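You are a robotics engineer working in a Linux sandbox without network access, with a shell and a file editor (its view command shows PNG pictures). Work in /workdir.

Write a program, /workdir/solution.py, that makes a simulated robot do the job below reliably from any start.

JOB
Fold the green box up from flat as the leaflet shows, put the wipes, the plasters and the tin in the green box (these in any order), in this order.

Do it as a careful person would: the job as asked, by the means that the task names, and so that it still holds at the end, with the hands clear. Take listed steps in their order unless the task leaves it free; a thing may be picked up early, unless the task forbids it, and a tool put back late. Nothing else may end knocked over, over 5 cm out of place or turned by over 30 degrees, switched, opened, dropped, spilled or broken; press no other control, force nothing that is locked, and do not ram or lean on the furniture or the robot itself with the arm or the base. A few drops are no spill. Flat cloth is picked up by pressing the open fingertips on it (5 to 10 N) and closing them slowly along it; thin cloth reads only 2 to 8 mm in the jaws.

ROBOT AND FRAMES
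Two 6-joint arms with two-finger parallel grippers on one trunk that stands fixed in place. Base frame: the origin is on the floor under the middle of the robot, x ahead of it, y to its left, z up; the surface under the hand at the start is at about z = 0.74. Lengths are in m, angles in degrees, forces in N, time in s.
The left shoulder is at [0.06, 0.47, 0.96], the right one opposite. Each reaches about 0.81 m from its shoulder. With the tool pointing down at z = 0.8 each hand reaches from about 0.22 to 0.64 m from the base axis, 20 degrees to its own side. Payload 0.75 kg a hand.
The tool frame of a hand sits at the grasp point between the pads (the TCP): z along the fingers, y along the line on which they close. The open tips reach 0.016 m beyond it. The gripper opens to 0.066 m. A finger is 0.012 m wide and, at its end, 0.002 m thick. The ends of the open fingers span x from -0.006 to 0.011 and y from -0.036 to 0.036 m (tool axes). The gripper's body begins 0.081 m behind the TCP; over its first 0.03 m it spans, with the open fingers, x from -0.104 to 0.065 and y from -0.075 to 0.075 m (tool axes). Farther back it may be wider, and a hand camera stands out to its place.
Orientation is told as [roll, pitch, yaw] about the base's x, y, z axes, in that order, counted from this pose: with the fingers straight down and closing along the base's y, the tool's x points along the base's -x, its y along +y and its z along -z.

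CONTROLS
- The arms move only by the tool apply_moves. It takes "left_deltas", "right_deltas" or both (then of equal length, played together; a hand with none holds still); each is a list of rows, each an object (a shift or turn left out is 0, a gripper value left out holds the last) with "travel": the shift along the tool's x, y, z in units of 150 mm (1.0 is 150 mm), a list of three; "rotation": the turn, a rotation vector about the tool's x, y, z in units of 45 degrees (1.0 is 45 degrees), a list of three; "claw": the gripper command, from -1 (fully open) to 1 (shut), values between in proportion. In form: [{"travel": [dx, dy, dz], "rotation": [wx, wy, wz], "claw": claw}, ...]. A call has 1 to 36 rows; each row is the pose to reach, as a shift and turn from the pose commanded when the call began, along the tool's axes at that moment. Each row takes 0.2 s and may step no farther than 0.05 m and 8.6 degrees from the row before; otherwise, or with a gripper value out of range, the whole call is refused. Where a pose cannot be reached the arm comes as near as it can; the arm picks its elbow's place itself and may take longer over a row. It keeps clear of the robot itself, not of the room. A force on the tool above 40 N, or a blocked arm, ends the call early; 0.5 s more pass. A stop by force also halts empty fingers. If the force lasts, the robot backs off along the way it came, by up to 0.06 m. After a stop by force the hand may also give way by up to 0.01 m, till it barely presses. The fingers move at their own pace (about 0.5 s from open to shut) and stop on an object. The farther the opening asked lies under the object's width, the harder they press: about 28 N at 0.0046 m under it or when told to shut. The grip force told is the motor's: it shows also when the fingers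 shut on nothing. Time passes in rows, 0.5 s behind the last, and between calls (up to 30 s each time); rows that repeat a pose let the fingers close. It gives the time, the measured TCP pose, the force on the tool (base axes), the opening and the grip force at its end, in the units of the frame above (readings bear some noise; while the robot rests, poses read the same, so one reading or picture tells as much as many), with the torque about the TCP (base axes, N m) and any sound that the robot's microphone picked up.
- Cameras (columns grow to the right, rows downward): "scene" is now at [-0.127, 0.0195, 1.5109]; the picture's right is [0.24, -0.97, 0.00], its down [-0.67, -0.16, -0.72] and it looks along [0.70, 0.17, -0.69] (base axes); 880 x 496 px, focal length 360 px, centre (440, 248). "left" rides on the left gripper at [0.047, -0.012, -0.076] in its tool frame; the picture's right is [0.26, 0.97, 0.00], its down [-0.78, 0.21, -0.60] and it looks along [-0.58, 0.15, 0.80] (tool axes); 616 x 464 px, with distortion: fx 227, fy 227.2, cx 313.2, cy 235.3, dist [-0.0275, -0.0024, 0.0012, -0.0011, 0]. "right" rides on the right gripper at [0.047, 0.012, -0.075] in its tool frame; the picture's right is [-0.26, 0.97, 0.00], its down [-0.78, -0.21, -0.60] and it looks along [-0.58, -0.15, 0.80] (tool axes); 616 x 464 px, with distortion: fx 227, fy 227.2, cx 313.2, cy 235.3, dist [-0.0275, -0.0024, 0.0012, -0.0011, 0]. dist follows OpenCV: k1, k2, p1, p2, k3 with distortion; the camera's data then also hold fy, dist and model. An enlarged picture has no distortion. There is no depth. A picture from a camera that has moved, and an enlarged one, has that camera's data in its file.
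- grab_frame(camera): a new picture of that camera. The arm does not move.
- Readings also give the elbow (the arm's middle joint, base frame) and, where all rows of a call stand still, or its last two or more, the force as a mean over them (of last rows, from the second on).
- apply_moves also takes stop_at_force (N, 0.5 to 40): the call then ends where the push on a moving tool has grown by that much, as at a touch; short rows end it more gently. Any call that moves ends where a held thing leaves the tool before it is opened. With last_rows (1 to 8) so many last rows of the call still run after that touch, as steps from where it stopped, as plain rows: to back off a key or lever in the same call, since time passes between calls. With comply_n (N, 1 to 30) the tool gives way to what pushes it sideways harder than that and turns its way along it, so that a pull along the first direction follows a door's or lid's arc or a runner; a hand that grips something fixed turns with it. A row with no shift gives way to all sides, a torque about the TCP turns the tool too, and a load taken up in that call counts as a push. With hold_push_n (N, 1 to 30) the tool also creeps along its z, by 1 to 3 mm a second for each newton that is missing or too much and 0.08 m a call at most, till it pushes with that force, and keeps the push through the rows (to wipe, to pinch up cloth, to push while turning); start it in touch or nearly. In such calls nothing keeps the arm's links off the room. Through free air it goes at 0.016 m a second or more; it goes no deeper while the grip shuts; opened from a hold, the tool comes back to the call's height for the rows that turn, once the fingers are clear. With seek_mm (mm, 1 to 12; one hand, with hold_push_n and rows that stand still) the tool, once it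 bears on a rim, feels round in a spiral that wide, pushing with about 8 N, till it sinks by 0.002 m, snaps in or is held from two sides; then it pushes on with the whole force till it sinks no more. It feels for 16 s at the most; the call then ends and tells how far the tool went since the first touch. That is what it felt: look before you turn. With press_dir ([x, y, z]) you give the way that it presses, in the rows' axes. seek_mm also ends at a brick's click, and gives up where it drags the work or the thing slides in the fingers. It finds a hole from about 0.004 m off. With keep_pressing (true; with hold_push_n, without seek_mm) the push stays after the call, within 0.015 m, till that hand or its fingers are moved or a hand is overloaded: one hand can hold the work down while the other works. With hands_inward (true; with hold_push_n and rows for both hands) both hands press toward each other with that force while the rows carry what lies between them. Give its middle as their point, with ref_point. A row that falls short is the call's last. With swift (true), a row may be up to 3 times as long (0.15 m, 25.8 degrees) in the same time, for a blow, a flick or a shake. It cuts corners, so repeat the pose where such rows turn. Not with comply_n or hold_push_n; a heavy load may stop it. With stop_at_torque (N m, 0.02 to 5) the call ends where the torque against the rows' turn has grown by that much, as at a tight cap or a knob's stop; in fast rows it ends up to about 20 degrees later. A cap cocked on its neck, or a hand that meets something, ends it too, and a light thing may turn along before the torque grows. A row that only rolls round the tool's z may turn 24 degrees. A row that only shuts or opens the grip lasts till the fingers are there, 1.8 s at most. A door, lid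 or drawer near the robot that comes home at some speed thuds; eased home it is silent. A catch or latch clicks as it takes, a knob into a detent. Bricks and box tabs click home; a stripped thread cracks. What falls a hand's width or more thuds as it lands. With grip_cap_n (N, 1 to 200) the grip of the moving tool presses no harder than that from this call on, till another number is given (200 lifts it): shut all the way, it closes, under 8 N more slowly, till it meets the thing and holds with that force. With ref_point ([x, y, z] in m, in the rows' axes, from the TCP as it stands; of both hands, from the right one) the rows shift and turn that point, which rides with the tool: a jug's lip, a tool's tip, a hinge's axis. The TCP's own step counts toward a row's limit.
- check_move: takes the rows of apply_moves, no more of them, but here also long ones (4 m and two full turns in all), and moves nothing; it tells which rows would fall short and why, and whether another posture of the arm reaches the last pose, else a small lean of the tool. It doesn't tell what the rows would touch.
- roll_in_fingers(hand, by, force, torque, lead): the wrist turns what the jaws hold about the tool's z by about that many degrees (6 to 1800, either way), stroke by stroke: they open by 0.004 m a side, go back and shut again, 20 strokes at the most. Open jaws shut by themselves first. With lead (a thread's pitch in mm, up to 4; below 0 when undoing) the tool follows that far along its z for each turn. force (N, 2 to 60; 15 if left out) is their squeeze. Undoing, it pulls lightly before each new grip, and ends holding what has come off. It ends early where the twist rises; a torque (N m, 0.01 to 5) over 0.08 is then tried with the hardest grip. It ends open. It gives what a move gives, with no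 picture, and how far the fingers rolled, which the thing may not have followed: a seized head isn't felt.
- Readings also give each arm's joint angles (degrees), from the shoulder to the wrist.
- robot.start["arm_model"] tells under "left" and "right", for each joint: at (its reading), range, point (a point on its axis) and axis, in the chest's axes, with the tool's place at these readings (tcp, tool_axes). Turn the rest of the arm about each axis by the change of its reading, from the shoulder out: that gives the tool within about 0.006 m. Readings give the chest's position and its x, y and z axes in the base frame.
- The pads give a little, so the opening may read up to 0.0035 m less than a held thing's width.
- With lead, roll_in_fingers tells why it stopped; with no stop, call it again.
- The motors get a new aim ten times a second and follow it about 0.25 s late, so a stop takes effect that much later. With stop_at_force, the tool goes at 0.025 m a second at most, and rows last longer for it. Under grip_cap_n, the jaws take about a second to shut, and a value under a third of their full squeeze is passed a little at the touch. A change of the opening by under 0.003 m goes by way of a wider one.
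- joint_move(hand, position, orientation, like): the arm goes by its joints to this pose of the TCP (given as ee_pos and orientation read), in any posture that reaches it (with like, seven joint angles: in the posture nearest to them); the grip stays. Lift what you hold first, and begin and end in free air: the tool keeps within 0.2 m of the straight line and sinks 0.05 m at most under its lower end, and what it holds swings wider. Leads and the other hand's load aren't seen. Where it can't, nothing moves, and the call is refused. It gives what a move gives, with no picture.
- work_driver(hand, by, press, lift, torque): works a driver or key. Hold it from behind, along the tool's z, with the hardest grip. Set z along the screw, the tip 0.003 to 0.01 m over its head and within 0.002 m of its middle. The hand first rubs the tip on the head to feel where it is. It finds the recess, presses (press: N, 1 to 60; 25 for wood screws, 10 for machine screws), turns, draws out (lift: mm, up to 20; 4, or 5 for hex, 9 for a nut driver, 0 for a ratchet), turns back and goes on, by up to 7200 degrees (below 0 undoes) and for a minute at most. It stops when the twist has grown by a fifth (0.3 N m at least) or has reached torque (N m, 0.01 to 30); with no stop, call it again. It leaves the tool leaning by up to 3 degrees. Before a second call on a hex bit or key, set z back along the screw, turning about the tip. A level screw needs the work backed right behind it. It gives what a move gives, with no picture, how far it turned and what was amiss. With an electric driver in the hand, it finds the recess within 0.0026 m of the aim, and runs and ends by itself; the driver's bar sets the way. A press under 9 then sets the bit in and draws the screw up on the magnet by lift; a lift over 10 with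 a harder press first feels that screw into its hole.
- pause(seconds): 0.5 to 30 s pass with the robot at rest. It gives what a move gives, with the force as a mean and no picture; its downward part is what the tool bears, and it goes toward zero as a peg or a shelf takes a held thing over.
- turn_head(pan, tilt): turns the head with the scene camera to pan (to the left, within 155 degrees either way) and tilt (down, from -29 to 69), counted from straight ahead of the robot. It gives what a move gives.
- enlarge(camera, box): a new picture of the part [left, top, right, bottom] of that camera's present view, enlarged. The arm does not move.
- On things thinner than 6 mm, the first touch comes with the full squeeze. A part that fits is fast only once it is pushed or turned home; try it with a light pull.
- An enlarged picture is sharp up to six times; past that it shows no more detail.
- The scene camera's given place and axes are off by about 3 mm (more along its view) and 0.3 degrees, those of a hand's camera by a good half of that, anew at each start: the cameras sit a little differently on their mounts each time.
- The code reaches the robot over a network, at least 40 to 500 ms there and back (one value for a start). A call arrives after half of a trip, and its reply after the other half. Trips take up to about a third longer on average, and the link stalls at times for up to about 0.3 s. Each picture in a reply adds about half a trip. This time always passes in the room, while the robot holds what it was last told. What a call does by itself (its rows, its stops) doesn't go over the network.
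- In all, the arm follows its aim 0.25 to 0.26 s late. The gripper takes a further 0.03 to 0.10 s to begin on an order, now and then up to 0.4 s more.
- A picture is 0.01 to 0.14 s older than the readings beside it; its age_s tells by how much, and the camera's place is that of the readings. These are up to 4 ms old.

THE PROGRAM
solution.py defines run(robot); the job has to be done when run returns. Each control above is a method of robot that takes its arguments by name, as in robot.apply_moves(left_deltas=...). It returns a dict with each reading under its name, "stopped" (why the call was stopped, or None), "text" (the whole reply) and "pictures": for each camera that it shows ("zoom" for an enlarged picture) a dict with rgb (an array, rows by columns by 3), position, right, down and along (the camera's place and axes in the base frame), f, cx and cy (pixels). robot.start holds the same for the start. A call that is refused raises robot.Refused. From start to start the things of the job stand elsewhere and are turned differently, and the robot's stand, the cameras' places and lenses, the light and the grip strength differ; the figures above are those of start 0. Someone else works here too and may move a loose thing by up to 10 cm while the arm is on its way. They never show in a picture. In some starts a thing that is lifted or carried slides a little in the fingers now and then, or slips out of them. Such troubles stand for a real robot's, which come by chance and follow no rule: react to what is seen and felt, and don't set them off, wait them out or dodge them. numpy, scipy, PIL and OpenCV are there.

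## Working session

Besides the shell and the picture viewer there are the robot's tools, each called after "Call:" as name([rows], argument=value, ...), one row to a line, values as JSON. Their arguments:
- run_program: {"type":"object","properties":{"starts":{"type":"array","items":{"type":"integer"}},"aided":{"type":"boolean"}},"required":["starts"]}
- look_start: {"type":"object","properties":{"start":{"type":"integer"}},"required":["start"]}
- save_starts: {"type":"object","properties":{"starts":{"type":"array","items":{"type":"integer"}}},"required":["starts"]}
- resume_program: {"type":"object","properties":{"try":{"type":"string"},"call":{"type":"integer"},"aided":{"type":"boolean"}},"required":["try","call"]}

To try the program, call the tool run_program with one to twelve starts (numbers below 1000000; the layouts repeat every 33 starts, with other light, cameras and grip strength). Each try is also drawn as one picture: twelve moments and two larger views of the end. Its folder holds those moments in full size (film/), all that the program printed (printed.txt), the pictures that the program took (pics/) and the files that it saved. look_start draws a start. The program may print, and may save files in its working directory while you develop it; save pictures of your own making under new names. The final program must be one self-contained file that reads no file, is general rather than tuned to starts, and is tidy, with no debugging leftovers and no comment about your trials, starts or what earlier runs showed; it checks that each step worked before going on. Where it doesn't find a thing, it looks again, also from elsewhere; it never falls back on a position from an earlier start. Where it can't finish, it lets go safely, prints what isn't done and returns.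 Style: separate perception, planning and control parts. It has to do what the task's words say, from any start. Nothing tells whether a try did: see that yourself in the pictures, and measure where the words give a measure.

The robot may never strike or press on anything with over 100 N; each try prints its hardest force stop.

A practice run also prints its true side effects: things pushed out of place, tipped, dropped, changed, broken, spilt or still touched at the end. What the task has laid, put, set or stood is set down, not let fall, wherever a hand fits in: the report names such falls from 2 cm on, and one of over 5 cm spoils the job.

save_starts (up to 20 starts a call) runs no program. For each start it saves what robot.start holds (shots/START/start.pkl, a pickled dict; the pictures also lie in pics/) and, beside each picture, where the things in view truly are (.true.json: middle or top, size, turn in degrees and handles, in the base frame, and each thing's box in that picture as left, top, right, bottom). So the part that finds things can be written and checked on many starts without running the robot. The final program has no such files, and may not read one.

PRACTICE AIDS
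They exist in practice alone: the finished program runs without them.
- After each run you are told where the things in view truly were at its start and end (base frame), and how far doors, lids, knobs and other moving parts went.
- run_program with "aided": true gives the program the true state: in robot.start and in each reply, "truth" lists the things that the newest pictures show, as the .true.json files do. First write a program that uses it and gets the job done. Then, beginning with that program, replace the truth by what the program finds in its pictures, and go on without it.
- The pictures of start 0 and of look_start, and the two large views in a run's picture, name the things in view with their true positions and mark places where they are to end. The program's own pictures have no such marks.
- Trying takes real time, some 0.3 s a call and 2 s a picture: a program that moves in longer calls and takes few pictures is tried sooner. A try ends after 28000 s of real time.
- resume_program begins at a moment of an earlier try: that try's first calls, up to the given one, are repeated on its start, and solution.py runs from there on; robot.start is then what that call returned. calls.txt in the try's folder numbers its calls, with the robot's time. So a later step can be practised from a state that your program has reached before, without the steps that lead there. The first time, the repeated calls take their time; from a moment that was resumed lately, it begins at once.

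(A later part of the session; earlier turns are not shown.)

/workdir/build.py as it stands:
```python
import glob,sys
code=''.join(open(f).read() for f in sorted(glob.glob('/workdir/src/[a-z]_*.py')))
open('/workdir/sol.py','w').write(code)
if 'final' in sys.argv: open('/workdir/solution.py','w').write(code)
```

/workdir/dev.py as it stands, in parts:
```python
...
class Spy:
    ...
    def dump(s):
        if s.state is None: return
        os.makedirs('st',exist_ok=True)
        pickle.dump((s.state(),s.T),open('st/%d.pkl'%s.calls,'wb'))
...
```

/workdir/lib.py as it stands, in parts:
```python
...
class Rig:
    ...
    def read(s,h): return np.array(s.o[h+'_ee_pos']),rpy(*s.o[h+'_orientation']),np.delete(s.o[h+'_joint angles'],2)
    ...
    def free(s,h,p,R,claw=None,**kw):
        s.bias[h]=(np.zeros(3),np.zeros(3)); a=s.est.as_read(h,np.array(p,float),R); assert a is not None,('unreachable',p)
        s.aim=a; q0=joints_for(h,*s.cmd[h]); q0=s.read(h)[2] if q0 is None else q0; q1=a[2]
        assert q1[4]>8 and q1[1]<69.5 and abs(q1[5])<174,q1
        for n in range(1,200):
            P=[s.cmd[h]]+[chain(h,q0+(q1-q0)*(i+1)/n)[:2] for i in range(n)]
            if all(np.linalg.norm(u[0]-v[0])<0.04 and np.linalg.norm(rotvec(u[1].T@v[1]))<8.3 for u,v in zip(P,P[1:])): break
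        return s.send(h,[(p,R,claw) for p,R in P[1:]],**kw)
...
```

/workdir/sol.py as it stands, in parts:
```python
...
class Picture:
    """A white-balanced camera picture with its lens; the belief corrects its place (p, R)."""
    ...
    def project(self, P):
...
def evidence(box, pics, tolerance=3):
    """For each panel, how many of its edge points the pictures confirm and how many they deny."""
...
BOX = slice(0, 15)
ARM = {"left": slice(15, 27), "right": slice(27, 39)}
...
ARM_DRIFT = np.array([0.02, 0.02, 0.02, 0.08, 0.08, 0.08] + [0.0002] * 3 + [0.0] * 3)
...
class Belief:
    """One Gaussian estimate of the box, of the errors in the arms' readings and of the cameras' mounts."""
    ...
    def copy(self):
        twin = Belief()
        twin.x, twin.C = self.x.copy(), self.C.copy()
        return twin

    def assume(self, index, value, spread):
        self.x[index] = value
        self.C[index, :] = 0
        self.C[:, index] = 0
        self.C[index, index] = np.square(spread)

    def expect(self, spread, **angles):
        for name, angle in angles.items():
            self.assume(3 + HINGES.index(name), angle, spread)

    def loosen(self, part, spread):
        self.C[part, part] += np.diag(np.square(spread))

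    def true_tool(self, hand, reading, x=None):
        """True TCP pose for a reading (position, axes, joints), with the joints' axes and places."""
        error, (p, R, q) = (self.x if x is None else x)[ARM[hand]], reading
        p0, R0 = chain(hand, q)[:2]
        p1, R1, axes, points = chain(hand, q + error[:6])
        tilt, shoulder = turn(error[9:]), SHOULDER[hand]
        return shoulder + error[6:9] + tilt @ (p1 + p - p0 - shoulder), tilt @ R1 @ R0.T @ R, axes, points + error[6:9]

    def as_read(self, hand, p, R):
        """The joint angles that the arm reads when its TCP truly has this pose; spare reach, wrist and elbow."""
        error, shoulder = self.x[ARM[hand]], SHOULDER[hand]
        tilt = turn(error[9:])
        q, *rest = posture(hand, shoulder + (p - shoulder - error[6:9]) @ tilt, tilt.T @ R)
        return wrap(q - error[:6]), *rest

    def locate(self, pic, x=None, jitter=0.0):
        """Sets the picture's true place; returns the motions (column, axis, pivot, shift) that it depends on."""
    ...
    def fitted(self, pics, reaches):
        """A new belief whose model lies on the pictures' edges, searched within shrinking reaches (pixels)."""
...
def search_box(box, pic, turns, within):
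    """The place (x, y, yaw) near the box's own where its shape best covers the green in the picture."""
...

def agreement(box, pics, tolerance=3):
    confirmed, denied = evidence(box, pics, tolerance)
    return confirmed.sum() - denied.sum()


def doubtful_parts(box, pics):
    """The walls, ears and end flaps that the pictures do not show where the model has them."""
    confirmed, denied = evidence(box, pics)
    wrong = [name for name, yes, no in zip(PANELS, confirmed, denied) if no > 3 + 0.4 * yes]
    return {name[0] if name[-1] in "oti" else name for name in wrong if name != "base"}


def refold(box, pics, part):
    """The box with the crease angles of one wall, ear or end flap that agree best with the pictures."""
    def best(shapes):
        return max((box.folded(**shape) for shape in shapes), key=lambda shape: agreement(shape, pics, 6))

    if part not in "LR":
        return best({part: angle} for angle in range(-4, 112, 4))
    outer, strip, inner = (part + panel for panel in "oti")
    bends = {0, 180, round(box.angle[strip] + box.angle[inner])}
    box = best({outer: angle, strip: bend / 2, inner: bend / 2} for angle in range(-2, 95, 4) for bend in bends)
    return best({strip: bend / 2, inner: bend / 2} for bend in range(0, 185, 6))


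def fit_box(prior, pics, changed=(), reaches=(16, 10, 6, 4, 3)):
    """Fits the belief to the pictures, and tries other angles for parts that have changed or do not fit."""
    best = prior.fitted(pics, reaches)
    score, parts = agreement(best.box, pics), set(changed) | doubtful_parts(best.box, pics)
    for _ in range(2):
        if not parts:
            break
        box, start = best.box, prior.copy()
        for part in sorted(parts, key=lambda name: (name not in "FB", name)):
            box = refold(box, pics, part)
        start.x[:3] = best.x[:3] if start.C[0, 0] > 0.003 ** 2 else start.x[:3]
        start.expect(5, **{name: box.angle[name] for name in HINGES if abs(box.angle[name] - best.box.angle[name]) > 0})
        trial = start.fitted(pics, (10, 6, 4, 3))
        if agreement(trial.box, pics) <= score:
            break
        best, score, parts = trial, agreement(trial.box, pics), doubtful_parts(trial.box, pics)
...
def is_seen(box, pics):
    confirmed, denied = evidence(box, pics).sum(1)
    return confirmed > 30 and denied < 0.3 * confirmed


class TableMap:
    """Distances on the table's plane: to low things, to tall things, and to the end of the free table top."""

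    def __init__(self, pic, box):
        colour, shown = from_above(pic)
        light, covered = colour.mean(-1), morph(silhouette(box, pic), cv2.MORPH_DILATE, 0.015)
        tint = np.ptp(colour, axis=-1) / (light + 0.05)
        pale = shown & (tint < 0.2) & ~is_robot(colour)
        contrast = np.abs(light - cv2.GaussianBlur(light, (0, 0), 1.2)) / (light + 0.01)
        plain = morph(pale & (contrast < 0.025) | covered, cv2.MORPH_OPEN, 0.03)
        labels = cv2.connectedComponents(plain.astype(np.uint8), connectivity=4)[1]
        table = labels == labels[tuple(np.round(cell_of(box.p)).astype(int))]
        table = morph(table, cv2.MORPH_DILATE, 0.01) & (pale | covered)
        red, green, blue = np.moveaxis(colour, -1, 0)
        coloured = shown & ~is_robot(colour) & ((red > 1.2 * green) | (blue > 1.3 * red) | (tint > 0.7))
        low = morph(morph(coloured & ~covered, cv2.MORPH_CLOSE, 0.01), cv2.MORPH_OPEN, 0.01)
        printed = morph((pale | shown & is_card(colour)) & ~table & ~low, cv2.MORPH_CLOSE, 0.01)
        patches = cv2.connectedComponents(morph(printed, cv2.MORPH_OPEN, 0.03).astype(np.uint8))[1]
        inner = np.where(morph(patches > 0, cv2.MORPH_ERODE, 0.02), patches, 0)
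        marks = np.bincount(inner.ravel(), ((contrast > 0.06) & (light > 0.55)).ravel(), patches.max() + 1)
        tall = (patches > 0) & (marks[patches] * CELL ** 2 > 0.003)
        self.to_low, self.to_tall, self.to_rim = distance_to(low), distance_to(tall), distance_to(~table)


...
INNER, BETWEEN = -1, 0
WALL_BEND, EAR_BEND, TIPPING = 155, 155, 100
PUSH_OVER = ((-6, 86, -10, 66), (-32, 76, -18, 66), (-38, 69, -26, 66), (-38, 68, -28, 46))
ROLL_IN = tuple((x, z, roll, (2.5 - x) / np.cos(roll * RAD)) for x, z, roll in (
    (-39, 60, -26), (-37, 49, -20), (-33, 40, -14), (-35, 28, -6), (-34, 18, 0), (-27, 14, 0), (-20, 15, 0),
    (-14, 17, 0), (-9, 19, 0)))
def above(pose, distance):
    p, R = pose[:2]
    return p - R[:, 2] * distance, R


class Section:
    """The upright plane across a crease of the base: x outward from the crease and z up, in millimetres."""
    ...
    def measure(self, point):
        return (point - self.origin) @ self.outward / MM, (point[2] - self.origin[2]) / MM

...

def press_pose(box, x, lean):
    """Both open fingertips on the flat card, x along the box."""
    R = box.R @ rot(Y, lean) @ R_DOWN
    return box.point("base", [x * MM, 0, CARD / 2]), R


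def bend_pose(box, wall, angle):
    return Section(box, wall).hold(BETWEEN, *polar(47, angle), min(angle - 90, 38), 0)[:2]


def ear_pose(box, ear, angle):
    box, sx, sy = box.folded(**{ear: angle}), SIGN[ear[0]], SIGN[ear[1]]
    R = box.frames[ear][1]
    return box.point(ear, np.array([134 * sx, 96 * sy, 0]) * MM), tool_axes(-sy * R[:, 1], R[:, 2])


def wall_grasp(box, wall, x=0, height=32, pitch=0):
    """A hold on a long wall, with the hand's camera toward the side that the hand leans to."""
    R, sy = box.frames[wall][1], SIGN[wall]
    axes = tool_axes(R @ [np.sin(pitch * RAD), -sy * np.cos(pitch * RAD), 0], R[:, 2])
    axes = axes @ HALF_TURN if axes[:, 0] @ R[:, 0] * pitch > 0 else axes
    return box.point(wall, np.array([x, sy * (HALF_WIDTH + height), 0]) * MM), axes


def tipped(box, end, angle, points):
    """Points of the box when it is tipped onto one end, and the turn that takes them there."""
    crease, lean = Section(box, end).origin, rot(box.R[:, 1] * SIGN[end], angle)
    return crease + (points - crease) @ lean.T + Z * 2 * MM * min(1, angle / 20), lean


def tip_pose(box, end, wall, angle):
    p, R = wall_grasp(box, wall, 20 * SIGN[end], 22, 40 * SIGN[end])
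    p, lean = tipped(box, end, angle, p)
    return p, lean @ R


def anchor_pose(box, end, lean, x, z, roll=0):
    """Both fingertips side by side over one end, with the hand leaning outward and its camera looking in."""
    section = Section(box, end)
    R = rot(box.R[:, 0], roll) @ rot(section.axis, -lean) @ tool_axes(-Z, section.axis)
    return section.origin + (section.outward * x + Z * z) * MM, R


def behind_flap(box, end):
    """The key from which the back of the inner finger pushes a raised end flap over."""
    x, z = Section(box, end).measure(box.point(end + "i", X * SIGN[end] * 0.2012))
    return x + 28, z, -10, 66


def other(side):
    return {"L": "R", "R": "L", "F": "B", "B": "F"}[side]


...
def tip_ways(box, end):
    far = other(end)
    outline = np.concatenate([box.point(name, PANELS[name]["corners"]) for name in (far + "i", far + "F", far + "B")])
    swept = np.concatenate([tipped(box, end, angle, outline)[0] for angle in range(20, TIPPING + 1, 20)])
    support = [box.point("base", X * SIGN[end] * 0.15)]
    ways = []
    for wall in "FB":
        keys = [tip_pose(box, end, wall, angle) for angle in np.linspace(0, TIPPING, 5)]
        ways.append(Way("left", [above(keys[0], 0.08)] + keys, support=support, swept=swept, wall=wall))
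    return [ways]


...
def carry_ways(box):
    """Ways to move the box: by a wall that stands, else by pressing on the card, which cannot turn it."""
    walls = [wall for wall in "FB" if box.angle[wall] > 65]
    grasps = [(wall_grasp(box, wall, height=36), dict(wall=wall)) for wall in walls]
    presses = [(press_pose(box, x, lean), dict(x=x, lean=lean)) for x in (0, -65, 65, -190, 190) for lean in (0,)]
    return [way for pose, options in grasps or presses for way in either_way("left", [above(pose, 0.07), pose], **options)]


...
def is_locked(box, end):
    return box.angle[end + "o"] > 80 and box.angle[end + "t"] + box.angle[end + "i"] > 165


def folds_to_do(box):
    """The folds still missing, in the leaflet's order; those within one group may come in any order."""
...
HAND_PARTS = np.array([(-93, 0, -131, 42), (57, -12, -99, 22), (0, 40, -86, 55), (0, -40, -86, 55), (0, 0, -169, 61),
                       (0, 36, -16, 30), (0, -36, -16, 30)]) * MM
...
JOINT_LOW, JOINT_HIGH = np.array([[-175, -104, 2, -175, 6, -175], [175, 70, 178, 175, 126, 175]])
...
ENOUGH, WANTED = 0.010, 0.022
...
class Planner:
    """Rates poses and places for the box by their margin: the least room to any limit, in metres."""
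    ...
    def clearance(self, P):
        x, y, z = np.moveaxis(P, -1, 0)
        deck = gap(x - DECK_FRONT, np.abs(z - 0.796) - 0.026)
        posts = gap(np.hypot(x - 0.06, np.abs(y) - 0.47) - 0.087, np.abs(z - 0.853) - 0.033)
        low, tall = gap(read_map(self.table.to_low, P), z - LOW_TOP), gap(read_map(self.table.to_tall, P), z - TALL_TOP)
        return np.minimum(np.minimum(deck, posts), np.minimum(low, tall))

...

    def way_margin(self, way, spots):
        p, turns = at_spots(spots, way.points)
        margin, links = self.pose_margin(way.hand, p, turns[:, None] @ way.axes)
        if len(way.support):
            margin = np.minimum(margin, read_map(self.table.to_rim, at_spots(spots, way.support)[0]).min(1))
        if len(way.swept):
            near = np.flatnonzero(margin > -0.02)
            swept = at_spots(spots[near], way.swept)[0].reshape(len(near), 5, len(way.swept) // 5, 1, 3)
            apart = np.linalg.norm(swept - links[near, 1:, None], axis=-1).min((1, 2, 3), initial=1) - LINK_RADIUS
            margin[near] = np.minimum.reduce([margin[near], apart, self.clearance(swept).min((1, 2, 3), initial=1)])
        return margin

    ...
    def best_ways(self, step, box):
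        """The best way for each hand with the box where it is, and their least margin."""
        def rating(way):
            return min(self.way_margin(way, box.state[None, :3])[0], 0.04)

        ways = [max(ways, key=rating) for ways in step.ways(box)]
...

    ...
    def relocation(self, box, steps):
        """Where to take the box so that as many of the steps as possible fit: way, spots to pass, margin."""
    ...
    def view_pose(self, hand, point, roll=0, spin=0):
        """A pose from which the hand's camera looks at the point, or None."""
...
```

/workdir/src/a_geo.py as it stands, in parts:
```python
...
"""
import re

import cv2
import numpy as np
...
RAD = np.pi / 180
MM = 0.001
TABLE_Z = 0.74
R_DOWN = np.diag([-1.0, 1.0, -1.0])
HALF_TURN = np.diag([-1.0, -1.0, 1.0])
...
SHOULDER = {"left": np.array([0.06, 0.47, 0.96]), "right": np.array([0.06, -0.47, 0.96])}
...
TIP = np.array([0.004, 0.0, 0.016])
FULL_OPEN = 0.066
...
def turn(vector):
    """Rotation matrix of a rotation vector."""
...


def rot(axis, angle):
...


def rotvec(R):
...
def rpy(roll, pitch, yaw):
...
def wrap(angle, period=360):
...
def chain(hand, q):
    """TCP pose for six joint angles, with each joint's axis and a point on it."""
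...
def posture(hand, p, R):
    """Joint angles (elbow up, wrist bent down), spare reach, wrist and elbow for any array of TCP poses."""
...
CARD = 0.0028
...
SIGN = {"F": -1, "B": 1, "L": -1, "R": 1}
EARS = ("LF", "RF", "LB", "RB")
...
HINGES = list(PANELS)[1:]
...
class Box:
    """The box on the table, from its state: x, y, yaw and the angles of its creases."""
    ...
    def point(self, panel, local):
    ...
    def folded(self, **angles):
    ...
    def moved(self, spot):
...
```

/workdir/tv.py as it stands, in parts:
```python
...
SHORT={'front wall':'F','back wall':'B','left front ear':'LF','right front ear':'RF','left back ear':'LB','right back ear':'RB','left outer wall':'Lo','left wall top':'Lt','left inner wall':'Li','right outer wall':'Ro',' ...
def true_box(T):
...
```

```bash
cd /workdir; python3 - <<'E'
s=open('src/e_plan.py').read()
s=s.replace('''    swept = np.concatenate([tipped(box, end, angle, outline)[0] for angle in range(20, TIPPING + 1, 20)])
''','''    angles = np.linspace(0, TIPPING, 5)
    swept = np.concatenate([tipped(box, end, angle, outline)[0] for angle in angles])
''').replace("for angle in np.linspace(0, TIPPING, 5)]","for angle in angles]").replace('box.angle[wall] > 65]','box.angle[wall] > 48]')
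open('src/e_plan.py','w').write(s)
E
cat > src/g_ctl.py <<'E'


# ---------------------------------------------------------------------------------------------
# CONTROL
# ---------------------------------------------------------------------------------------------

TRAVEL_Z = TABLE_Z + 0.115
PARK = {"left": (np.array([0.27, 0.50, 1.06]), R_DOWN), "right": (np.array([0.30, -0.45, 1.05]), R_DOWN)}


class Interrupted(Exception):
    """A motion ended early or could not be made."""


class SagModel:
    """Learns how far the soft joints rest from their aims: an offset, a load term and friction."""

    def __init__(self, hand):
        self.hand, self.slack = hand, np.zeros(6)
        self.weights = np.r_[np.zeros(6), 0, 0.13, 0.14, 0.45, 0.3, 0, np.ones(6)]
        self.C = np.diag(np.r_[[0.15] * 6, 0, 0.03, 0.05, 0.2, 0.2, 0, [0.25] * 6] ** 2)

    def loads(self, q):
        """Gravity torques, friction bands and the fingertips' Jacobian (millimetres and degrees)."""
        p, R, axes, points = chain(self.hand, q)
        masses = ((points[1:3].mean(0), 0.8, 1), (points[2:4].mean(0), 0.9, 2), (p - 0.125 * R[:, 2], 1.0, 5))
        torque = sum(9.8 * mass * (np.cross(centre - points, -Z) * axes).sum(1) * (np.arange(6) <= last)
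                     for centre, mass, last in masses)
        band = np.array([0.13, 0.13 + 0.08 * abs(torque[1]), 0.4, 0.2, 0.22, 0.17])
        return torque, band, np.r_[np.cross(axes, p + R @ TIP - points).T * RAD / MM, axes.T]

    def aim(self, q, push):
        """The aim that brings the joints to q; push tells which way each of them is moving."""
        torque, band, _ = self.loads(q)
        offset, load, friction = self.weights.reshape(3, 6)
        return q - offset - load * torque + friction * band * push

    def advance(self, before, after):
        self.slack = np.clip(self.slack + (after - before) / self.loads(after)[1], -1, 1)

    def learn(self, aim, p, R):
        torque, band, J = self.loads(aim)
        p0, R0 = chain(self.hand, aim)[:2]
        H = np.c_[J, J * torque, -J * band * self.slack]
        miss = np.r_[(p + R @ TIP - p0 - R0 @ TIP) / MM, rotvec(R @ R0.T)] - H @ self.weights
        if np.linalg.norm(miss[:3]) < 15:
            self.C[:6, :6] += np.diag([0.06, 0.05, 0.05, 0.06, 0.06, 0.06]) ** 2
            K = self.C @ H.T @ np.linalg.inv(H @ self.C @ H.T + np.diag([0.7, 0.7, 0.8, 0.4, 0.4, 0.4]) ** 2)
            self.weights, self.C = self.weights + K @ miss, self.C - K @ H @ self.C


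class Arm:
    """Moves one hand through true poses; a waypoint is (position, axes) with or without an opening."""

    def __init__(self, rig, hand):
        self.rig, self.hand, self.sag = rig, hand, SagModel(hand)
        self.wanted = self.aim = None
        self.push, self.opening = np.zeros(6), FULL_OPEN

    def told(self, name):
        return self.rig.readings[f"{self.hand}_{name}"]

    @property
    def reading(self):
        return np.array(self.told("ee_pos")), rpy(*self.told("orientation")), np.delete(self.told("joint angles"), 2)

    @property
    def width(self):
        return self.told("gripper_width")

    def true_pose(self, reading):
        p, R = self.rig.belief.true_tool(self.hand, reading)[:2]
        return p + R @ TIP, R

    @property
    def pose(self):
        return self.true_pose(self.reading)

    @property
    def goal(self):
        return self.true_pose((*chain(self.hand, self.wanted)[:2], self.wanted))

    def joints(self, p, R):
        q, spare = self.rig.belief.as_read(self.hand, p - R @ TIP, R)[:2]
        if spare < 0.001 or (q < JOINT_LOW - [0, 0, 0, 0, 4, 0]).any() or (q > JOINT_HIGH).any():
            raise Interrupted("out of reach")
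        return q

    def rest_here(self):
        self.aim = self.reading[:2]
        self.wanted = posture(self.hand, *self.aim)[0]

    def take_over(self):
        """Makes the robot's commanded pose a known one."""
        self.rest_here()
        try:
            self.rig.call("joint_move", hand=self.hand, position=self.told("ee_pos"),
                          orientation=self.told("orientation"), like=self.told("joint angles"))
        except Interrupted:
            pass

    def follow(self, way, step=0.025, loaded=False, bearing=False, **options):
        """Goes along straight pieces, with the jaws whichever way round is nearer.

        loaded: the hand touches something; bearing: it presses down.
        """
        rows, (p0, R0) = [], self.goal
        for p, R, *opening in way:
            R = R if R[:, 1] @ R0[:, 1] > 0 else R @ HALF_TURN
            w = rotvec(R0.T @ R)
            count = int(max(1, np.ceil(np.linalg.norm(p - p0) / step), np.ceil(np.linalg.norm(w) / 6)))
            rows += [(self.joints(p0 + (p - p0) * t, R0 @ turn(w * t)), opening[0] if opening else None)
                     for t in np.arange(1, count + 1) / count]
            p0, R0 = p, R
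        self.play(rows, loaded or bearing, bearing, options)

    def go(self, *waypoint, **options):
        self.follow([waypoint], **options)

    def rise(self, height, **options):
        p, R = self.goal
        self.go(p + Z * height, R, **options)

    def back_off(self, distance, **options):
        self.go(*above(self.goal, distance), **options)

    def swing_path(self, p, R, floor):
        """Joint angles on the way to a pose: all joints turn evenly, but the fingertips stay above the floor."""
        last, path = self.joints(p, R), []
        for q in np.linspace(self.wanted, last, 2 + int(np.abs(last - self.wanted).max() / 2))[1:]:
            place, axes = self.true_pose((*chain(self.hand, q)[:2], q))
            path.append(self.joints(place + Z * (floor - place[2]), axes) if place[2] < floor - MM else q)
        return path

    def swing(self, path, opening=None, step=0.035, loaded=False):
        rows, (p0, R0) = [], chain(self.hand, self.wanted)[:2]
        for q, following in zip(path, path[1:]):
            p, R = chain(self.hand, following)[:2]
            if np.linalg.norm(p - p0) > step or np.linalg.norm(rotvec(R0.T @ R)) > 7:
                rows.append((q, opening))
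                p0, R0 = chain(self.hand, q)[:2]
        self.play(rows + [(path[-1], opening)], loaded, False, {})

    def settle(self):
        for _ in range(2):
            if np.linalg.norm(self.pose[0] - self.goal[0]) > MM:
                self.go(*self.goal)

    def play(self, rows, loaded, bearing, options):
        last, aims = posture(self.hand, *self.reading[:2])[0], []
        if np.abs(np.diff([self.wanted] + [q for q, _ in rows], axis=0)).max() > 90:
            raise Interrupted("the wrist would have to wind round")
        for q, opening in rows:
            self.push, last = np.clip(self.push + (q - last) / 0.1, -1, 1), q
            if bearing:
                lift = self.sag.loads(q)[2][2]
                self.push = np.where(np.abs(lift) > 2, -np.sign(lift), self.push)
            if opening is not None and (abs(opening - self.opening) > 0.0031 or opening in (0, FULL_OPEN)):
                self.opening = opening
            aims.append((self.sag.aim(q, self.push), self.opening))
        done = 0
        while done < len(aims):
            done += self.send(aims[done:done + 36], options)
        self.wanted = last
        if not loaded:
            self.sag.learn(aims[-1][0], *self.reading[:2])

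    def send(self, aims, options):
        """Plays up to 36 aims and returns how many of them are done."""
        (p0, R0), rows, before = self.aim, [], posture(self.hand, *self.aim)[0]
        for q, opening in aims:
            p, R = chain(self.hand, q)[:2]
            rows.append({"travel": list(R0.T @ (p - p0) / 0.15), "rotation": list(rotvec(R0.T @ R) / 45),
                         "claw": claw(opening)})
            self.sag.advance(before, q)
            before = q
        reply = self.rig.call("apply_moves", **{self.hand + "_deltas": rows}, **options)
        self.aim = p, R
        if reply["stopped"]:
            self.rest_here()
            if "left the tool" not in reply["stopped"]:
                raise Interrupted(reply["stopped"])
            row = re.search(r"row (\d+)", reply["stopped"])
            return max(1, int(row.group(1)) - 1) if row else len(aims)
        if any("reach" in key for key in reply):
            self.take_over()
            raise Interrupted("a pose was not reached")
        return len(aims)

    def grip(self, opening, force=200):
        """Opens or shuts the jaws with the arm at rest; returns their width."""
        self.opening = opening
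        if self.rig.call("apply_moves", **{self.hand + "_deltas": [{"claw": claw(opening)}]}, grip_cap_n=force)["stopped"]:
            self.aim = self.reading[:2]
        return self.width


def claw(opening):
    return float(np.clip(1 - 2 * opening / FULL_OPEN, -1, 1))


class Rig:
    """The robot with its latest readings, its two arms and the belief about where things are."""

    def __init__(self, robot):
        self.robot, self.readings, self.belief = robot, robot.start, Belief()
        self.arms = {hand: Arm(self, hand) for hand in SHOULDER}
        self.clicks, self.overview = 0, None

    def call(self, name, **arguments):
        try:
            reply = getattr(self.robot, name)(**arguments)
        except self.robot.Refused as refusal:
            raise Interrupted(f"{name} was refused: {refusal}") from None
        if "left_ee_pos" in reply:
            self.readings = reply
        self.clicks += "click" in str(reply.get("heard"))
        return reply

    def picture(self, camera):
        data = self.call("grab_frame", camera=camera)["pictures"][camera]
        pic = Picture(data, camera, self.arms[camera].reading if camera in self.arms else None)
        self.belief.locate(pic)
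        if camera == "scene":
            self.overview = pic
        return pic

    def close_up(self, point, half=80):
        """An enlarged picture from the scene camera around a point."""
        rows, columns = self.overview.colour.shape[:2]
        halves = np.array([half * columns / rows, half])
        middle = np.clip(self.overview.project(point), halves, [columns, rows] - halves)
        frame = [int(value) for value in np.r_[middle - halves, middle + halves]]
        pic = Picture(self.call("enlarge", camera="scene", box=frame)["pictures"]["zoom"], "scene")
        self.belief.locate(pic)
        return pic


def keep_jaws(way):
    return [waypoint[:2] for waypoint in way]


def jaws_late(way):
    """The jaws answer sooner than the arm, so each opening is ordered one row later."""
    return [way[0][:2]] + [(*pose[:2], earlier[2]) for pose, earlier in zip(way[1:] + way[-1:], way)]


def take_card(arm, pose, opening, force=200):
    """Comes down over an upright panel and shuts the jaws on it."""
    arm.go(*above(pose, 0.05), opening)
    arm.go(*pose)
    arm.settle()
    if not 0.0007 < arm.grip(0, force) < 0.008:
        raise Interrupted("no card between the fingers")


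def pinch_wall(arm, box, wall):
    """Pinches a lying wall between its crease and its edge, and rolls the hand so that the edge comes up."""
    inset, press, force, top = (3, 8, 20, 42) if box.angle[wall] < 10 else (5, 5, 12, 45)
    section, z = Section(box, wall), 1.4 - press

    def hold(height, roll, width):
        return section.hold(INNER, -inset, height, roll, width)

    arm.follow([hold(40, -2.5, 66), hold(6, -2.5, 66)])
    arm.settle()
    arm.go(*hold(z, -2.5, 66), bearing=True, step=0.005)
    arm.go(*hold(z, -2.5, 60)[:2], 0.045, bearing=True, grip_cap_n=force)
    width = max(arm.width / MM, 56)
    arm.follow(keep_jaws(hold(z, roll, width) for roll in np.linspace(-2.5, top, 15)[1:]), bearing=True)
    arm.follow([hold(5, top, width)[:2], hold(8, top, 66), hold(8, top, 66)], loaded=True)
    arm.follow([hold(25, 20, 66), hold(70, 0, 66)])


def raise_wall(arm, box, wall):
    """With one fingertip on the base, shuts the jaws under a slanting wall so that it stands up."""
    section, z = Section(box, wall), -1.6
    arm.follow([section.hold(INNER, -8, height, 0, 66) for height in (40, 6)])
    arm.settle()
    arm.go(*section.hold(INNER, -8, z, 1, 66), bearing=True, step=0.005)
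    arm.follow(section.path(INNER, (-8, z, 1, 66), (-8, z, 5, 30), (-8, z, 30, 8)), bearing=True, grip_cap_n=20)
    arm.follow(section.path(INNER, (-8, z, 30, 8), (-8, 4, 30, 8), (-8, 7, 0, 48)), loaded=True)
    arm.rise(0.085)


def bend_wall(arm, box, wall):
    """Bends a wall far inward, so that it springs back to nearly upright."""
    take_card(arm, bend_pose(box, wall, box.angle[wall]), 0.03, 12)
    for start, stop in ((box.angle[wall], 128), (128, WALL_BEND), (WALL_BEND, 91)):
        arm.follow([bend_pose(box, wall, angle) for angle in np.linspace(start, stop, 12)[1:]], loaded=True)
    arm.grip(0.04)
    arm.back_off(0.06)


def fold_ear(arm, box, ear):
    """Turns an ear far inward by rolling the wrist, and lets it go where it rests."""
    take_card(arm, ear_pose(box, ear, box.angle[ear]), 0.024)
    for start, stop in ((box.angle[ear], EAR_BEND), (EAR_BEND, 84)):
        angles = np.linspace(start, stop, 2 + int(abs(stop - start) / 5.8))[1:]
        arm.follow([ear_pose(box, ear, angle) for angle in angles], loaded=True)
    arm.grip(0.024)
    arm.rise(0.08)


def tip_box(arm, box, end, wall):
    """Stands the box on one end and lays it back, so that the table creases that end's flap."""
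    take_card(arm, tip_pose(box, end, wall, 0), 0.03)
    arc = [tip_pose(box, end, wall, angle) for angle in np.linspace(0, TIPPING, 22)]
    try:
        arm.follow(arc[1:], loaded=True)
    finally:
        reached = np.argmin([np.linalg.norm(p - arm.goal[0]) for p, _ in arc])
        arm.follow(arc[reached::-1], loaded=True)
    arm.grip(0.03)
    arm.back_off(0.09)


def slide_box(arm, box, path, wall):
    """Slides the box along the path by one of its walls."""
    take_card(arm, wall_grasp(box, wall, height=36), 0.03)
    arm.follow([wall_grasp(box.moved(spot), wall, height=36) for spot in path[1:]], loaded=True, step=0.012)
    arm.grip(0.03)
    arm.back_off(0.08)


def drag_box(arm, box, path, x):
    """Drags the lying card along the path under both fingertips."""
    arm.go(*above(press_pose(box, x), 0.005), FULL_OPEN)
    arm.settle()
    arm.follow([above(press_pose(box.moved(spot), x), -0.0035) for spot in path], bearing=True, step=0.008)
    arm.rise(0.08)


def press_ears(arm, box, end, lean):
    """Presses on the sloping tops of two ears and closes along them, which draws both long walls upright."""
    marks = [box.point(end + wall, np.array([139 * SIGN[end], 109 * SIGN[wall], 0]) * MM) for wall in "FB"]
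    x, z = Section(box, end).measure(np.mean(marks, 0))
    width = np.clip(np.linalg.norm(marks[0] - marks[1]) + 0.003, 0.05, FULL_OPEN)
    arm.go(*anchor_pose(box, end, lean, x, z + 9), width)
    arm.settle()
    count = int((width - 0.031) / 0.005)
    for height, opening in np.linspace((z + 2, width), (40, 0.031), count + 1):
        arm.go(*anchor_pose(box, end, lean, x, height), opening, bearing=True)


def level_ears(arm, box):
    """Presses on further, and harder on the ear of the wall that leans out more."""
    p, R = arm.goal
    roll = np.clip(1.2 * (box.angle["B"] - box.angle["F"]), -6, 6)
    arm.go(p - Z * 0.002, rot(box.R[:, 0], roll) @ R, arm.opening - 0.004, bearing=True)


def press_end(arm, box, end, lean):
    """Holds the box down by the top of a locked end."""
    arm.go(*anchor_pose(box, end, lean, -3.5, 68), 0.05)
    arm.settle()
    arm.go(*anchor_pose(box, end, lean, -3.5, 52), bearing=True, step=0.004)


def roll_flap(arm, box, end):
    """Pushes a raised flap over the ears, turns its inner wall down and squeezes the tabs into their slots."""
    section, first = Section(box, end), behind_flap(box, end)
    arm.go(*section.hold(INNER, first[0], first[1] + 45, *first[2:]))
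    arm.go(*section.hold(INNER, *first))
    arm.follow(section.path(INNER, first, PUSH_OVER[0]), loaded=True)
    arm.follow(section.path(INNER, *PUSH_OVER[:3]), loaded=True)
    arm.follow(jaws_late(section.path(INNER, *PUSH_OVER[2:])), loaded=True)
    keys, clicks = PUSH_OVER[-1:] + ROLL_IN, arm.rig.clicks
    for pair in zip(keys, keys[1:]):
        arm.follow(section.path(INNER, *pair), loaded=True, grip_cap_n=30)
    arm.grip(0, 30)
    locked = arm.rig.clicks > clicks
    if locked:
        arm.grip(0.03)
    else:
        arm.follow(section.path(INNER, *keys[:0:-1], *PUSH_OVER[:0:-1]), loaded=True)
    arm.go(*section.hold(BETWEEN, 0, 125, 0, 0)[:2])
    return locked


FOLDS = {"pinch": pinch_wall, "raise": raise_wall, "bend": bend_wall, "ear": fold_ear, "tip": tip_box}
E
cat > src/h_job.py <<'E'


# ---------------------------------------------------------------------------------------------
# JOB
# ---------------------------------------------------------------------------------------------

HEAD_VIEWS = ((10, 55), (-15, 60), (35, 55))
CALIBRATION_VIEWS = ((0, 0), (22, 55), (-22, -55), (0, 20))
ATTEMPTS = {"pinch": 8, "tuck": 5}


class Unfinished(Exception):
    """The job cannot be carried on."""


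class Job:
    def __init__(self, robot):
        self.rig = Rig(robot)
        self.left, self.right = self.rig.arms["left"], self.rig.arms["right"]
        self.planner, self.calibrated, self.attempts = None, set(), Counter()

    @property
    def box(self):
        return self.rig.belief.box

    def travel(self, arm, p, R, opening=None, floor=TRAVEL_Z, **options):
        """Takes a hand to a pose through free air, by way of its parking place if need be."""
        if arm.goal[0][2] < floor - 0.005:
            arm.rise(floor - arm.goal[0][2])
        high = p + Z * max(0, floor - p[2])
        path = arm.swing_path(high, R, floor)
        if self.planner and not self.planner.is_clear(arm.hand, [arm.wanted] + path):
            arm.swing(arm.swing_path(PARK[arm.hand][0], arm.goal[1], floor), opening, **options)
            path = arm.swing_path(high, R, floor)
        arm.swing(path + ([arm.joints(q, R) for q in np.linspace(high, p, 9)] if high[2] > p[2] else []), opening, **options)

    def park(self, arm):
        if np.linalg.norm(arm.goal[0] - PARK[arm.hand][0]) > 0.03:
            arm.swing(arm.swing_path(*PARK[arm.hand], min(TRAVEL_Z, arm.goal[0][2])))

    def let_go(self):
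        """Opens the jaws a little and lifts both hands clear."""
        for arm in self.rig.arms.values():
            try:
                if arm.width < 0.025:
                    arm.grip(0.03)
                elif arm.told("grip_force") > 3:
                    arm.grip(min(arm.width + 0.01, FULL_OPEN))
                if arm.goal[0][2] < TRAVEL_Z:
                    arm.back_off(0.03, loaded=True)
                    arm.rise(max(TRAVEL_Z - arm.goal[0][2], 0))
            except Interrupted:
                arm.take_over()

    def survey(self):
        """Parks the hands, finds the blank and maps the table."""
        for arm in self.rig.arms.values():
            arm.take_over()
            arm.rise(max(0, PARK[arm.hand][0][2] - arm.goal[0][2]) / 2)
            self.park(arm)
        ahead = Box(np.r_[0.35, 0.0, 0, np.zeros(len(HINGES))])
        for pan, tilt in HEAD_VIEWS:
            self.rig.call("turn_head", pan=pan, tilt=tilt)
            spot = search_box(ahead, self.rig.picture("scene"), np.arange(-90, 90, 4), 0.6)
            belief = self.rig.belief.copy()
            belief.assume(np.arange(15), ahead.moved(spot).state, [0.01, 0.01, 3] + [1] * len(HINGES))
            pics = [self.rig.close_up(belief.box.p, 100)]
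            belief = fit_box(belief, pics)
            if is_seen(belief.box, pics):
                self.rig.belief = belief
                belief.locate(self.rig.overview)
                self.planner = Planner(self.rig, TableMap(self.rig.overview, self.box))
                return
        raise Unfinished("the flat box was not found")

    def observe(self, arms, changed=(), reaches=(16, 10, 6, 4, 3)):
        """Updates the belief from the scene camera and these hands' cameras; tells whether the box was seen."""
        prior = self.rig.belief.copy()
        prior.loosen(BOX, [0.0005, 0.0005, 0.2] + [0.3] * len(HINGES))
        for arm in arms:
            prior.loosen(ARM[arm.hand], ARM_DRIFT)
        pics = [self.rig.close_up(prior.box.p + Z * 0.03)] + [self.rig.picture(arm.hand) for arm in arms]
        belief = fit_box(prior, pics, changed, reaches)
        if not is_seen(belief.box, pics, 0.12):
            spot = search_box(prior.box, self.rig.picture("scene"), np.arange(-45, 46, 3), 0.2)
            prior.assume(np.arange(3), spot, [0.01, 0.01, 3])
            if np.linalg.norm(spot[:2] - belief.x[:2]) > 0.03:
                pics[0] = self.rig.close_up(prior.box.p + Z * 0.03)
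            belief = max(belief, fit_box(prior, pics, changed, reaches), key=lambda b: agreement(b, pics))
        if not is_seen(belief.box, pics):
            return False
        self.rig.belief = belief
        return True

    def look(self, arms, changed=()):
        """Finds the box; looks again from other places if it does not show well."""
        if self.observe(arms, changed):
            return
        self.let_go()
        self.park(self.right)
        for pan, tilt in HEAD_VIEWS:
            self.park(self.left)
            self.rig.call("turn_head", pan=pan, tilt=tilt)
            spot = search_box(self.box, self.rig.picture("scene"), np.arange(-60, 61, 4), 0.3)
            self.rig.belief.assume(np.arange(3), spot, [0.01, 0.01, 3])
            self.rig.belief.loosen(slice(3, 15), [3] * len(HINGES))
            view = self.planner.view_pose("left", self.box.p)
            if view:
                self.travel(self.left, *view)
            if self.observe([self.left], ("F", "B", *EARS, "L", "R")):
                return
        raise Unfinished("the box cannot be made out")

    def calibrate(self, arm):
        """Looks at the box from several sides, which shows how the arm's readings err."""
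        if arm.hand in self.calibrated:
            return
        self.park(self.right if arm is self.left else self.left)
        seen = 0
        for roll, spin in CALIBRATION_VIEWS:
            view = self.planner.view_pose(arm.hand, self.box.p, roll, spin)
            if view:
                self.travel(arm, *view, FULL_OPEN)
                seen += self.observe([arm], reaches=(40, 40, 25, 12, 8, 4, 3) if seen < 2 else (20, 12, 8, 4, 3))
        if not seen:
            raise Interrupted(f"the {arm.hand} camera does not show the box")
        self.calibrated.add(arm.hand)

    def get_ready(self, ways):
        """Brings the hands to where their ways begin and makes sure that the box is still in place."""
        before, arms = self.box, [self.rig.arms[way.hand] for way in ways]
        for arm in arms:
            self.calibrate(arm)
        if self.right not in arms:
            self.park(self.right)
        for arm, way in zip(arms, ways):
            self.travel(arm, *way.start(before))
        self.look(arms)
        at_start = all(np.linalg.norm(arm.goal[0] - way.start(self.box)[0]) < 0.015 for arm, way in zip(arms, ways))
        return at_start and abs(self.box.yaw - before.yaw) < 5

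    def expect_change(self, spot=None, **angles):
        belief = self.rig.belief
        belief.assume(np.arange(3), self.box.state[:3] if spot is None else spot, [0.01, 0.01, 5])
        belief.loosen(slice(3, 15), [2] * len(HINGES))
        belief.expect(6, **angles)

    def move_box(self, way, path):
        if not self.get_ready([way]):
            return
        path = path + np.outer(np.linspace(1, 0, len(path)), self.box.state[:3] - path[0])
        (slide_box if "wall" in way.options else drag_box)(self.left, self.box, path, **way.options)
        self.expect_change(path[-1])
        self.look([self.left])

    def fold(self, step, way):
        if self.get_ready([way]):
            FOLDS[step.kind](self.left, self.box, step.part, **way.options)
            self.expect_change(**step.result)
            self.look([self.left], [step.part])

    def tuck(self, step, ways):
        """Locks one end with the left hand while the right hand holds the other end."""
        if not self.get_ready(ways):
            return
        held, arms = other(step.part), [self.left, self.right]
        if is_locked(self.box, held):
            press_end(self.right, self.box, held, **ways[1].options)
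        else:
            press_ears(self.right, self.box, held, **ways[1].options)
            for correction in range(3):
                self.expect_change(F=88, B=88)
                if not self.observe(arms):
                    raise Interrupted("the held box cannot be made out")
                if min(self.box.angle["F"], self.box.angle["B"]) > 86.5 or correction == 2:
                    break
                level_ears(self.right, self.box)
        locked = roll_flap(self.left, self.box, step.part)
        self.right.back_off(0.07)
        self.expect_change(**step.result if locked else {})
        self.look(arms, [step.part] + ([] if locked else ["F", "B"]))

    def count(self, name, limit):
        self.attempts[name] += 1
        if self.attempts[name] > limit:
            raise Unfinished(f"gave up on: {name}")

    def next_fold(self, groups):
        """Does one of the folds that are due, or moves the box to where it can be done."""
        rated = [(step, *self.planner.best_ways(step, self.box)) for step in groups[0]]
        step, ways, margin = max(rated, key=lambda option: option[2])
        if margin < ENOUGH:
            way, path, better = self.planner.relocation(self.box, [later for group in groups for later in group])
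            if better > margin + 0.006 and len(path) > 1:
                self.count(f"moving the box to {step.kind} {step.part}", 5)
                return self.move_box(way, path)
            if margin < -0.005:
                raise Unfinished(f"no place found to {step.kind} {step.part}")
        self.count(f"{step.kind} {step.part}", ATTEMPTS.get(step.kind, 4))
        return self.tuck(step, ways) if step.kind == "tuck" else self.fold(step, ways[0])

    def fold_box(self):
        while groups := folds_to_do(self.box):
            try:
                self.next_fold(groups)
            except Interrupted as reason:
                print("Step interrupted:", reason)
                self.let_go()
                self.expect_change()
                self.look([self.left], ("F", "B", *EARS, "L", "R"))

    def run(self):
        try:
            self.survey()
            self.calibrate(self.left)
            self.fold_box()
        except (Unfinished, Interrupted) as reason:
            print("Not finished:", reason)
            self.let_go()


def run(robot):
    Job(robot).run()
E
python3 - <<'E'
s=open('/workdir/src/a_geo.py').read()
s=s.replace("import re\n","import re\nfrom collections import Counter\n")
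open('/workdir/src/a_geo.py','w').write(s)
s=open('/workdir/src/e_plan.py').read()
s=s.replace('''def press_pose(box, x, lean):
    """Both open fingertips on the flat card, x along the box."""
    R = box.R @ rot(Y, lean) @ R_DOWN
    return box.point("base", [x * MM, 0, CARD / 2]), R
''','''def press_pose(box, x):
    """Both open fingertips on the flat card, x along the box."""
    return box.point("base", [x * MM, 0, CARD / 2]), box.R @ R_DOWN
''').replace("[(press_pose(box, x, lean), dict(x=x, lean=lean)) for x in (0, -65, 65, -190, 190) for lean in (0,)]","[(press_pose(box, x), dict(x=x)) for x in (0, -65, 65, -190, 190)]")
s=s.replace('''    def way_margin(self''','''    def is_clear(self, hand, path):
        """Whether a way through these joint angles keeps the hand as free as its two ends do, or free."""
        p, R = (np.array(part) for part in zip(*(chain(hand, q)[:2] for q in path)))
        parts = (p + R @ TIP)[:, None] + HAND_PARTS[:, :3] @ R.transpose(0, 2, 1)
        room = (self.clearance(parts) - HAND_PARTS[:, 3]).min(1)
        return room.min() > min(room[0], room[-1], 0.01) - 0.008

    def way_margin(self''')
open('/workdir/src/e_plan.py','w').write(s)
s=open('/workdir/src/c_find.py').read()
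a=s.index('def agreement'); b=s.index('class TableMap')
s=s[:a]+'''def agreement(box, pics, tolerance=3):
    confirmed, denied = evidence(box, pics, tolerance)
    return confirmed.sum() - denied.sum()


def refold(box, pics, part):
    """The box with the crease angles of one wall, ear or end flap that agree best with the pictures."""
    def best(shapes):
        return max((box.folded(**shape) for shape in shapes), key=lambda shape: agreement(shape, pics, 6))

    if part not in ("L", "R"):
        return best({part: angle} for angle in range(-4, 112, 4))
    outer, strip, inner = (part + panel for panel in "oti")
    bends = {0, 180, round(box.angle[strip] + box.angle[inner])}
    box = best({outer: angle, strip: bend / 2, inner: bend / 2} for angle in range(-2, 95, 4) for bend in bends)
    return best({strip: bend / 2, inner: bend / 2} for bend in range(0, 185, 6))


class Sighting:
    """A belief fitted to pictures, with how well they bear it out."""

    def __init__(self, prior, pics, reaches):
        self.belief = prior.fitted(pics, reaches)
        self.box = self.belief.box
        confirmed, denied = evidence(self.box, pics)
        self.score = confirmed.sum() - denied.sum()
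        self.doubt = (denied.sum() + 10) / (confirmed.sum() + 1)
        wrong = [name for name, yes, no in zip(HINGES, confirmed[1:], denied[1:]) if no > 3 + 0.4 * yes]
        self.wrong = {name[0] if name[-1] in "oti" else name for name in wrong}


def sight_box(prior, pics, changed=(), reaches=(16, 10, 6, 4, 3)):
    """Fits the belief to the pictures, and tries other angles for parts that have changed or do not fit."""
    best = Sighting(prior, pics, reaches)
    parts = set(changed) | best.wrong
    for _ in range(2):
        box, start = best.box, prior.copy()
        for part in sorted(parts, key=lambda name: (name not in ("F", "B"), name)):
            box = refold(box, pics, part)
        angles = {name: box.angle[name] for name in HINGES if abs(box.angle[name] - best.box.angle[name]) > 3}
        if not angles:
            break
        if prior.C[0, 0] > 0.003 ** 2:
            start.x[:3] = best.box.state[:3]
        start.expect(5, **angles)
        trial = Sighting(start, pics, reaches[-4:])
        if trial.score <= best.score + 2:
            break
        best, prior, parts = trial, start, trial.wrong
    return best


'''+s[b:]
open('/workdir/src/c_find.py','w').write(s)
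s=open('/workdir/src/h_job.py').read()
s=s.replace('''            pics = [self.rig.close_up(belief.box.p, 100)]
            belief = fit_box(belief, pics)
            if is_seen(belief.box, pics):
                self.rig.belief = belief
                belief.locate(self.rig.overview)
''','''            sighting = sight_box(belief, [self.rig.close_up(belief.box.p, 100)])
            if sighting.doubt < UNSURE:
                self.rig.belief = sighting.belief
''')
s=s.replace('''        belief = fit_box(prior, pics, changed, reaches)
        if not is_seen(belief.box, pics, 0.12):
''','''        sighting = sight_box(prior, pics, changed, reaches)
        if sighting.doubt > SURE:
''').replace("spot[:2] - belief.x[:2]","spot[:2] - sighting.box.p[:2]").replace('''            belief = max(belief, fit_box(prior, pics, changed, reaches), key=lambda b: agreement(b, pics))
        if not is_seen(belief.box, pics):
            return False
        self.rig.belief = belief
        return True
''','''            second = sight_box(prior, pics, changed, reaches)
            sighting = second if second.doubt < 0.9 * sighting.doubt else sighting
        if sighting.doubt < UNSURE:
            self.rig.belief = sighting.belief
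        return sighting.doubt < UNSURE
''').replace('ATTEMPTS = {','SURE, UNSURE = 0.25, 0.6\nATTEMPTS = {')
open('/workdir/src/h_job.py','w').write(s)
E
cat > dv.py <<'E'
"""dev harness for sol.py: logs against truth, saves looks, resume"""
import os,sys,pickle,traceback,time,glob
import sol
from sol import *
from tv import true_box,SHORT,draw
from tile import tile
class Spy:
    def __init__(s,robot):
        s.robot=robot; s.start=robot.start; s.Refused=robot.Refused; s.T={}; s.calls=0; s.time=0; s.seen=[]; s.note(robot.start); s.raw=[]; s.job=None; s.trace=False
    def note(s,o):
        s.seen=[t['name'] for t in o.get('truth',[])]
        for t in o.get('truth',[]): s.T[t['name']]=t
    def __getattr__(s,name):
        f=getattr(s.robot,name)
        def call(**kw):
            try: o=f(**kw)
            except s.Refused as e: s.calls+=1; print('  !! refused',s.calls,str(e)[:200]); raise
            s.calls+=1; s.note(o)
            if 'left_ee_pos' in o:
                s.time=o['time']
                e=[(k,v) for k,v in o.items() if not k.startswith(('left','right','chest','head','stops so')) and k not in('text','time','stopped','truth','pictures')]
                if e: print('  !!',s.calls,str(e)[:170])
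                if s.trace and name=='apply_moves':
                    h='left' if 'left_deltas' in kw else 'right'
                    print('     .',s.calls,h[0],'w%.1f g%.0f'%(o[h+'_gripper_width']*1000,o[h+'_grip_force']),'F',o[h+'_wrist_force'],s.angles())
            return o
        return call
    def angles(s):
        if 'green box' not in s.T: return ''
        b=true_box(s.T); t=s.T['green box']
        return '(%.0f,%.0f,%d%s) '%(b.p[0]*1000,b.p[1]*1000,b.yaw,' T%d'%t['tilt'] if t['tilt']>1 else '')+' '.join('%s%.0f'%(k,v) for k,v in b.angle.items() if abs(v)>3)
def errors(box,T):
    if 'green box' not in T: return ''
    t=true_box(T); x=t.state.copy()
    if abs(wrap(box.yaw-x[2]))>90:
        sw=str.maketrans('FBLR','BFRL'); x=np.r_[x[:2],x[2]+180,[t.angle[h.translate(sw)] for h in HINGES]]
    e=box.state-x; a=dict(zip(HINGES,e[3:]))
    for m in 'LR': a[m+'i']+=a.pop(m+'t')
    return 'err %.1f %.1f %.1f '%(e[0]*1000,e[1]*1000,wrap(e[2]))+' '.join('%s%+.0f'%(k,v) for k,v in a.items() if abs(v)>2.5)
def shape(box): return '(%.0f,%.0f,%.0f) '%(box.p[0]*1000,box.p[1]*1000,box.yaw)+' '.join('%s%.0f'%(k,v) for k,v in box.angle.items() if abs(v)>3)
def save(job):
    spy=job.rig.robot; os.makedirs('st',exist_ok=True); g=job.rig
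    d=dict(belief=g.belief,arms={h:{k:v for k,v in a.__dict__.items() if k!='rig'} for h,a in g.arms.items()},readings={k:v for k,v in g.readings.items() if k!='pictures'},T=spy.T,table=job.planner and job.planner.table,
           job={k:v for k,v in job.__dict__.items() if k not in('rig','left','right','planner')})
    pickle.dump(d,open('st/%d.pkl'%spy.calls,'wb'))
def wrapf(owner,name,before=None,after=None):
    f=getattr(owner,name)
    def g(*a,**k):
        if before: before(*a,**k)
        r=f(*a,**k)
        if after: after(r,*a,**k)
        return r
    setattr(owner,name,g)
def make(robot,run=None,call=None,trace=()):
    spy=Spy(robot); job=Job(spy); os.makedirs('looks',exist_ok=True); last={}
    init=Picture.__init__
    def pinit(self,data,source,reading=None): init(self,data,source,reading); self.data=data
    Picture.__init__=pinit
    def sighted(r,prior,pics,changed=(),reaches=None):
        print('   see',spy.calls,'%s'%''.join(p.source[0] for p in pics),'s%.0f d%.2f'%(r.score,r.doubt),*r.wrong,errors(r.box,spy.T))
        pickle.dump(dict(prior=prior,T=spy.T,changed=changed,reaches=reaches,post=r.belief,pics=[({k:(cv2.imencode('.png',v)[1] if k=='rgb' else v) for k,v in p.data.items()},p.source,p.reading) for p in pics]),open('looks/%d.pkl'%spy.calls,'wb'))
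    wrapf(sol,'sight_box',after=sighted)
    def head(kind,txt):
        spy.trace=kind in trace; print(last.get('at',spy.calls),'t%.0f'%spy.time,kind,txt,'|',spy.angles(),flush=True)
    def at(j,*a): last['at']=spy.calls; save(j)
    wrapf(Job,'next_fold',before=at)
    wrapf(Job,'fold',before=lambda j,s,w:head(s.kind,'%s %s'%(s.part,w.options or '')))
    wrapf(Job,'tuck',before=lambda j,s,w:head(s.kind,'%s %s'%(s.part,w[1].options)))
    wrapf(Job,'move_box',before=lambda j,w,p:head('move','%s -> %s'%(w.options,np.round(p[-1]*[1000,1000,1]))))
    wrapf(Job,'calibrate',after=lambda r,j,a:None if last.get(a.hand) else (last.update({a.hand:1}),print('  calib',a.hand,np.round(j.rig.belief.x[ARM[a.hand]]*([1]*6+[1000]*3+[1]*3),1))))
    if hasattr(Job,'next_transfer'): wrapf(Job,'next_transfer',before=at)
    job.head=head
    if run:
        d=pickle.load(open('/workdir/runs/%s/st/%d.pkl'%(run,call),'rb')); spy.calls=call; g=job.rig
        g.belief=d['belief']; g.readings=d['readings']; spy.T=d['T']; job.__dict__.update(d['job']); job.planner=Planner(g,d['table']); last.update(left=1)
        for h,a in d['arms'].items(): g.arms[h].__dict__.update(a)
        g.picture('scene'); job.survey=lambda:None
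    Job.head=staticmethod(head); del job.head
    return spy,job
def main(robot,run=None,call=None,trace=(),only=None):
    spy,job=make(robot,run,call,trace)
    if run: del job.survey; Job.survey=lambda s:None
    try: only(job) if only else job.run()
    except Exception: traceback.print_exc(file=sys.stdout)
    save(job); print('END',spy.calls,'t%.0f'%spy.time,spy.angles(),flush=True)
    for k in range(12): print()
E
cat > solution.py <<'E'
import sys
sys.path.insert(0,"/workdir")
import dv
def run(robot): dv.main(robot,trace=('tuck',))
E
python3 build.py; python3 -c "import dv"; python3 t2.py 9 10; cat pr.sh
```

```text
9 6s raF >F(0.35,0.21,-195 n11 m27) beF raB beB eaLF eaLB eaRF >F(0.37,0.22,-90 n8 m35) eaRB tiL >F(0.40,0.24,-105 n3 m35) tiR >F(0.32,0.16,-90 n6 m47) tuL >F(0.35,0.10,45 n10 m40) tuR
10 5s >-65(0.42,0.20,-125 n18 m40) raF NOROUTE beF!-1000 >F(0.39,0.25,-185 n5 m29) raB beB eaLF eaRB eaRF eaLB >F(0.47,0.19,-125 n6 m27) tiL tiR tuL >F(0.45,0.17,-290 n12 m45) tuR
#!/bin/bash
d=$(ls -d /workdir/runs/* | tail -1); cut -c1-${1:-220} $d/printed.txt | head -${2:-1000}
```

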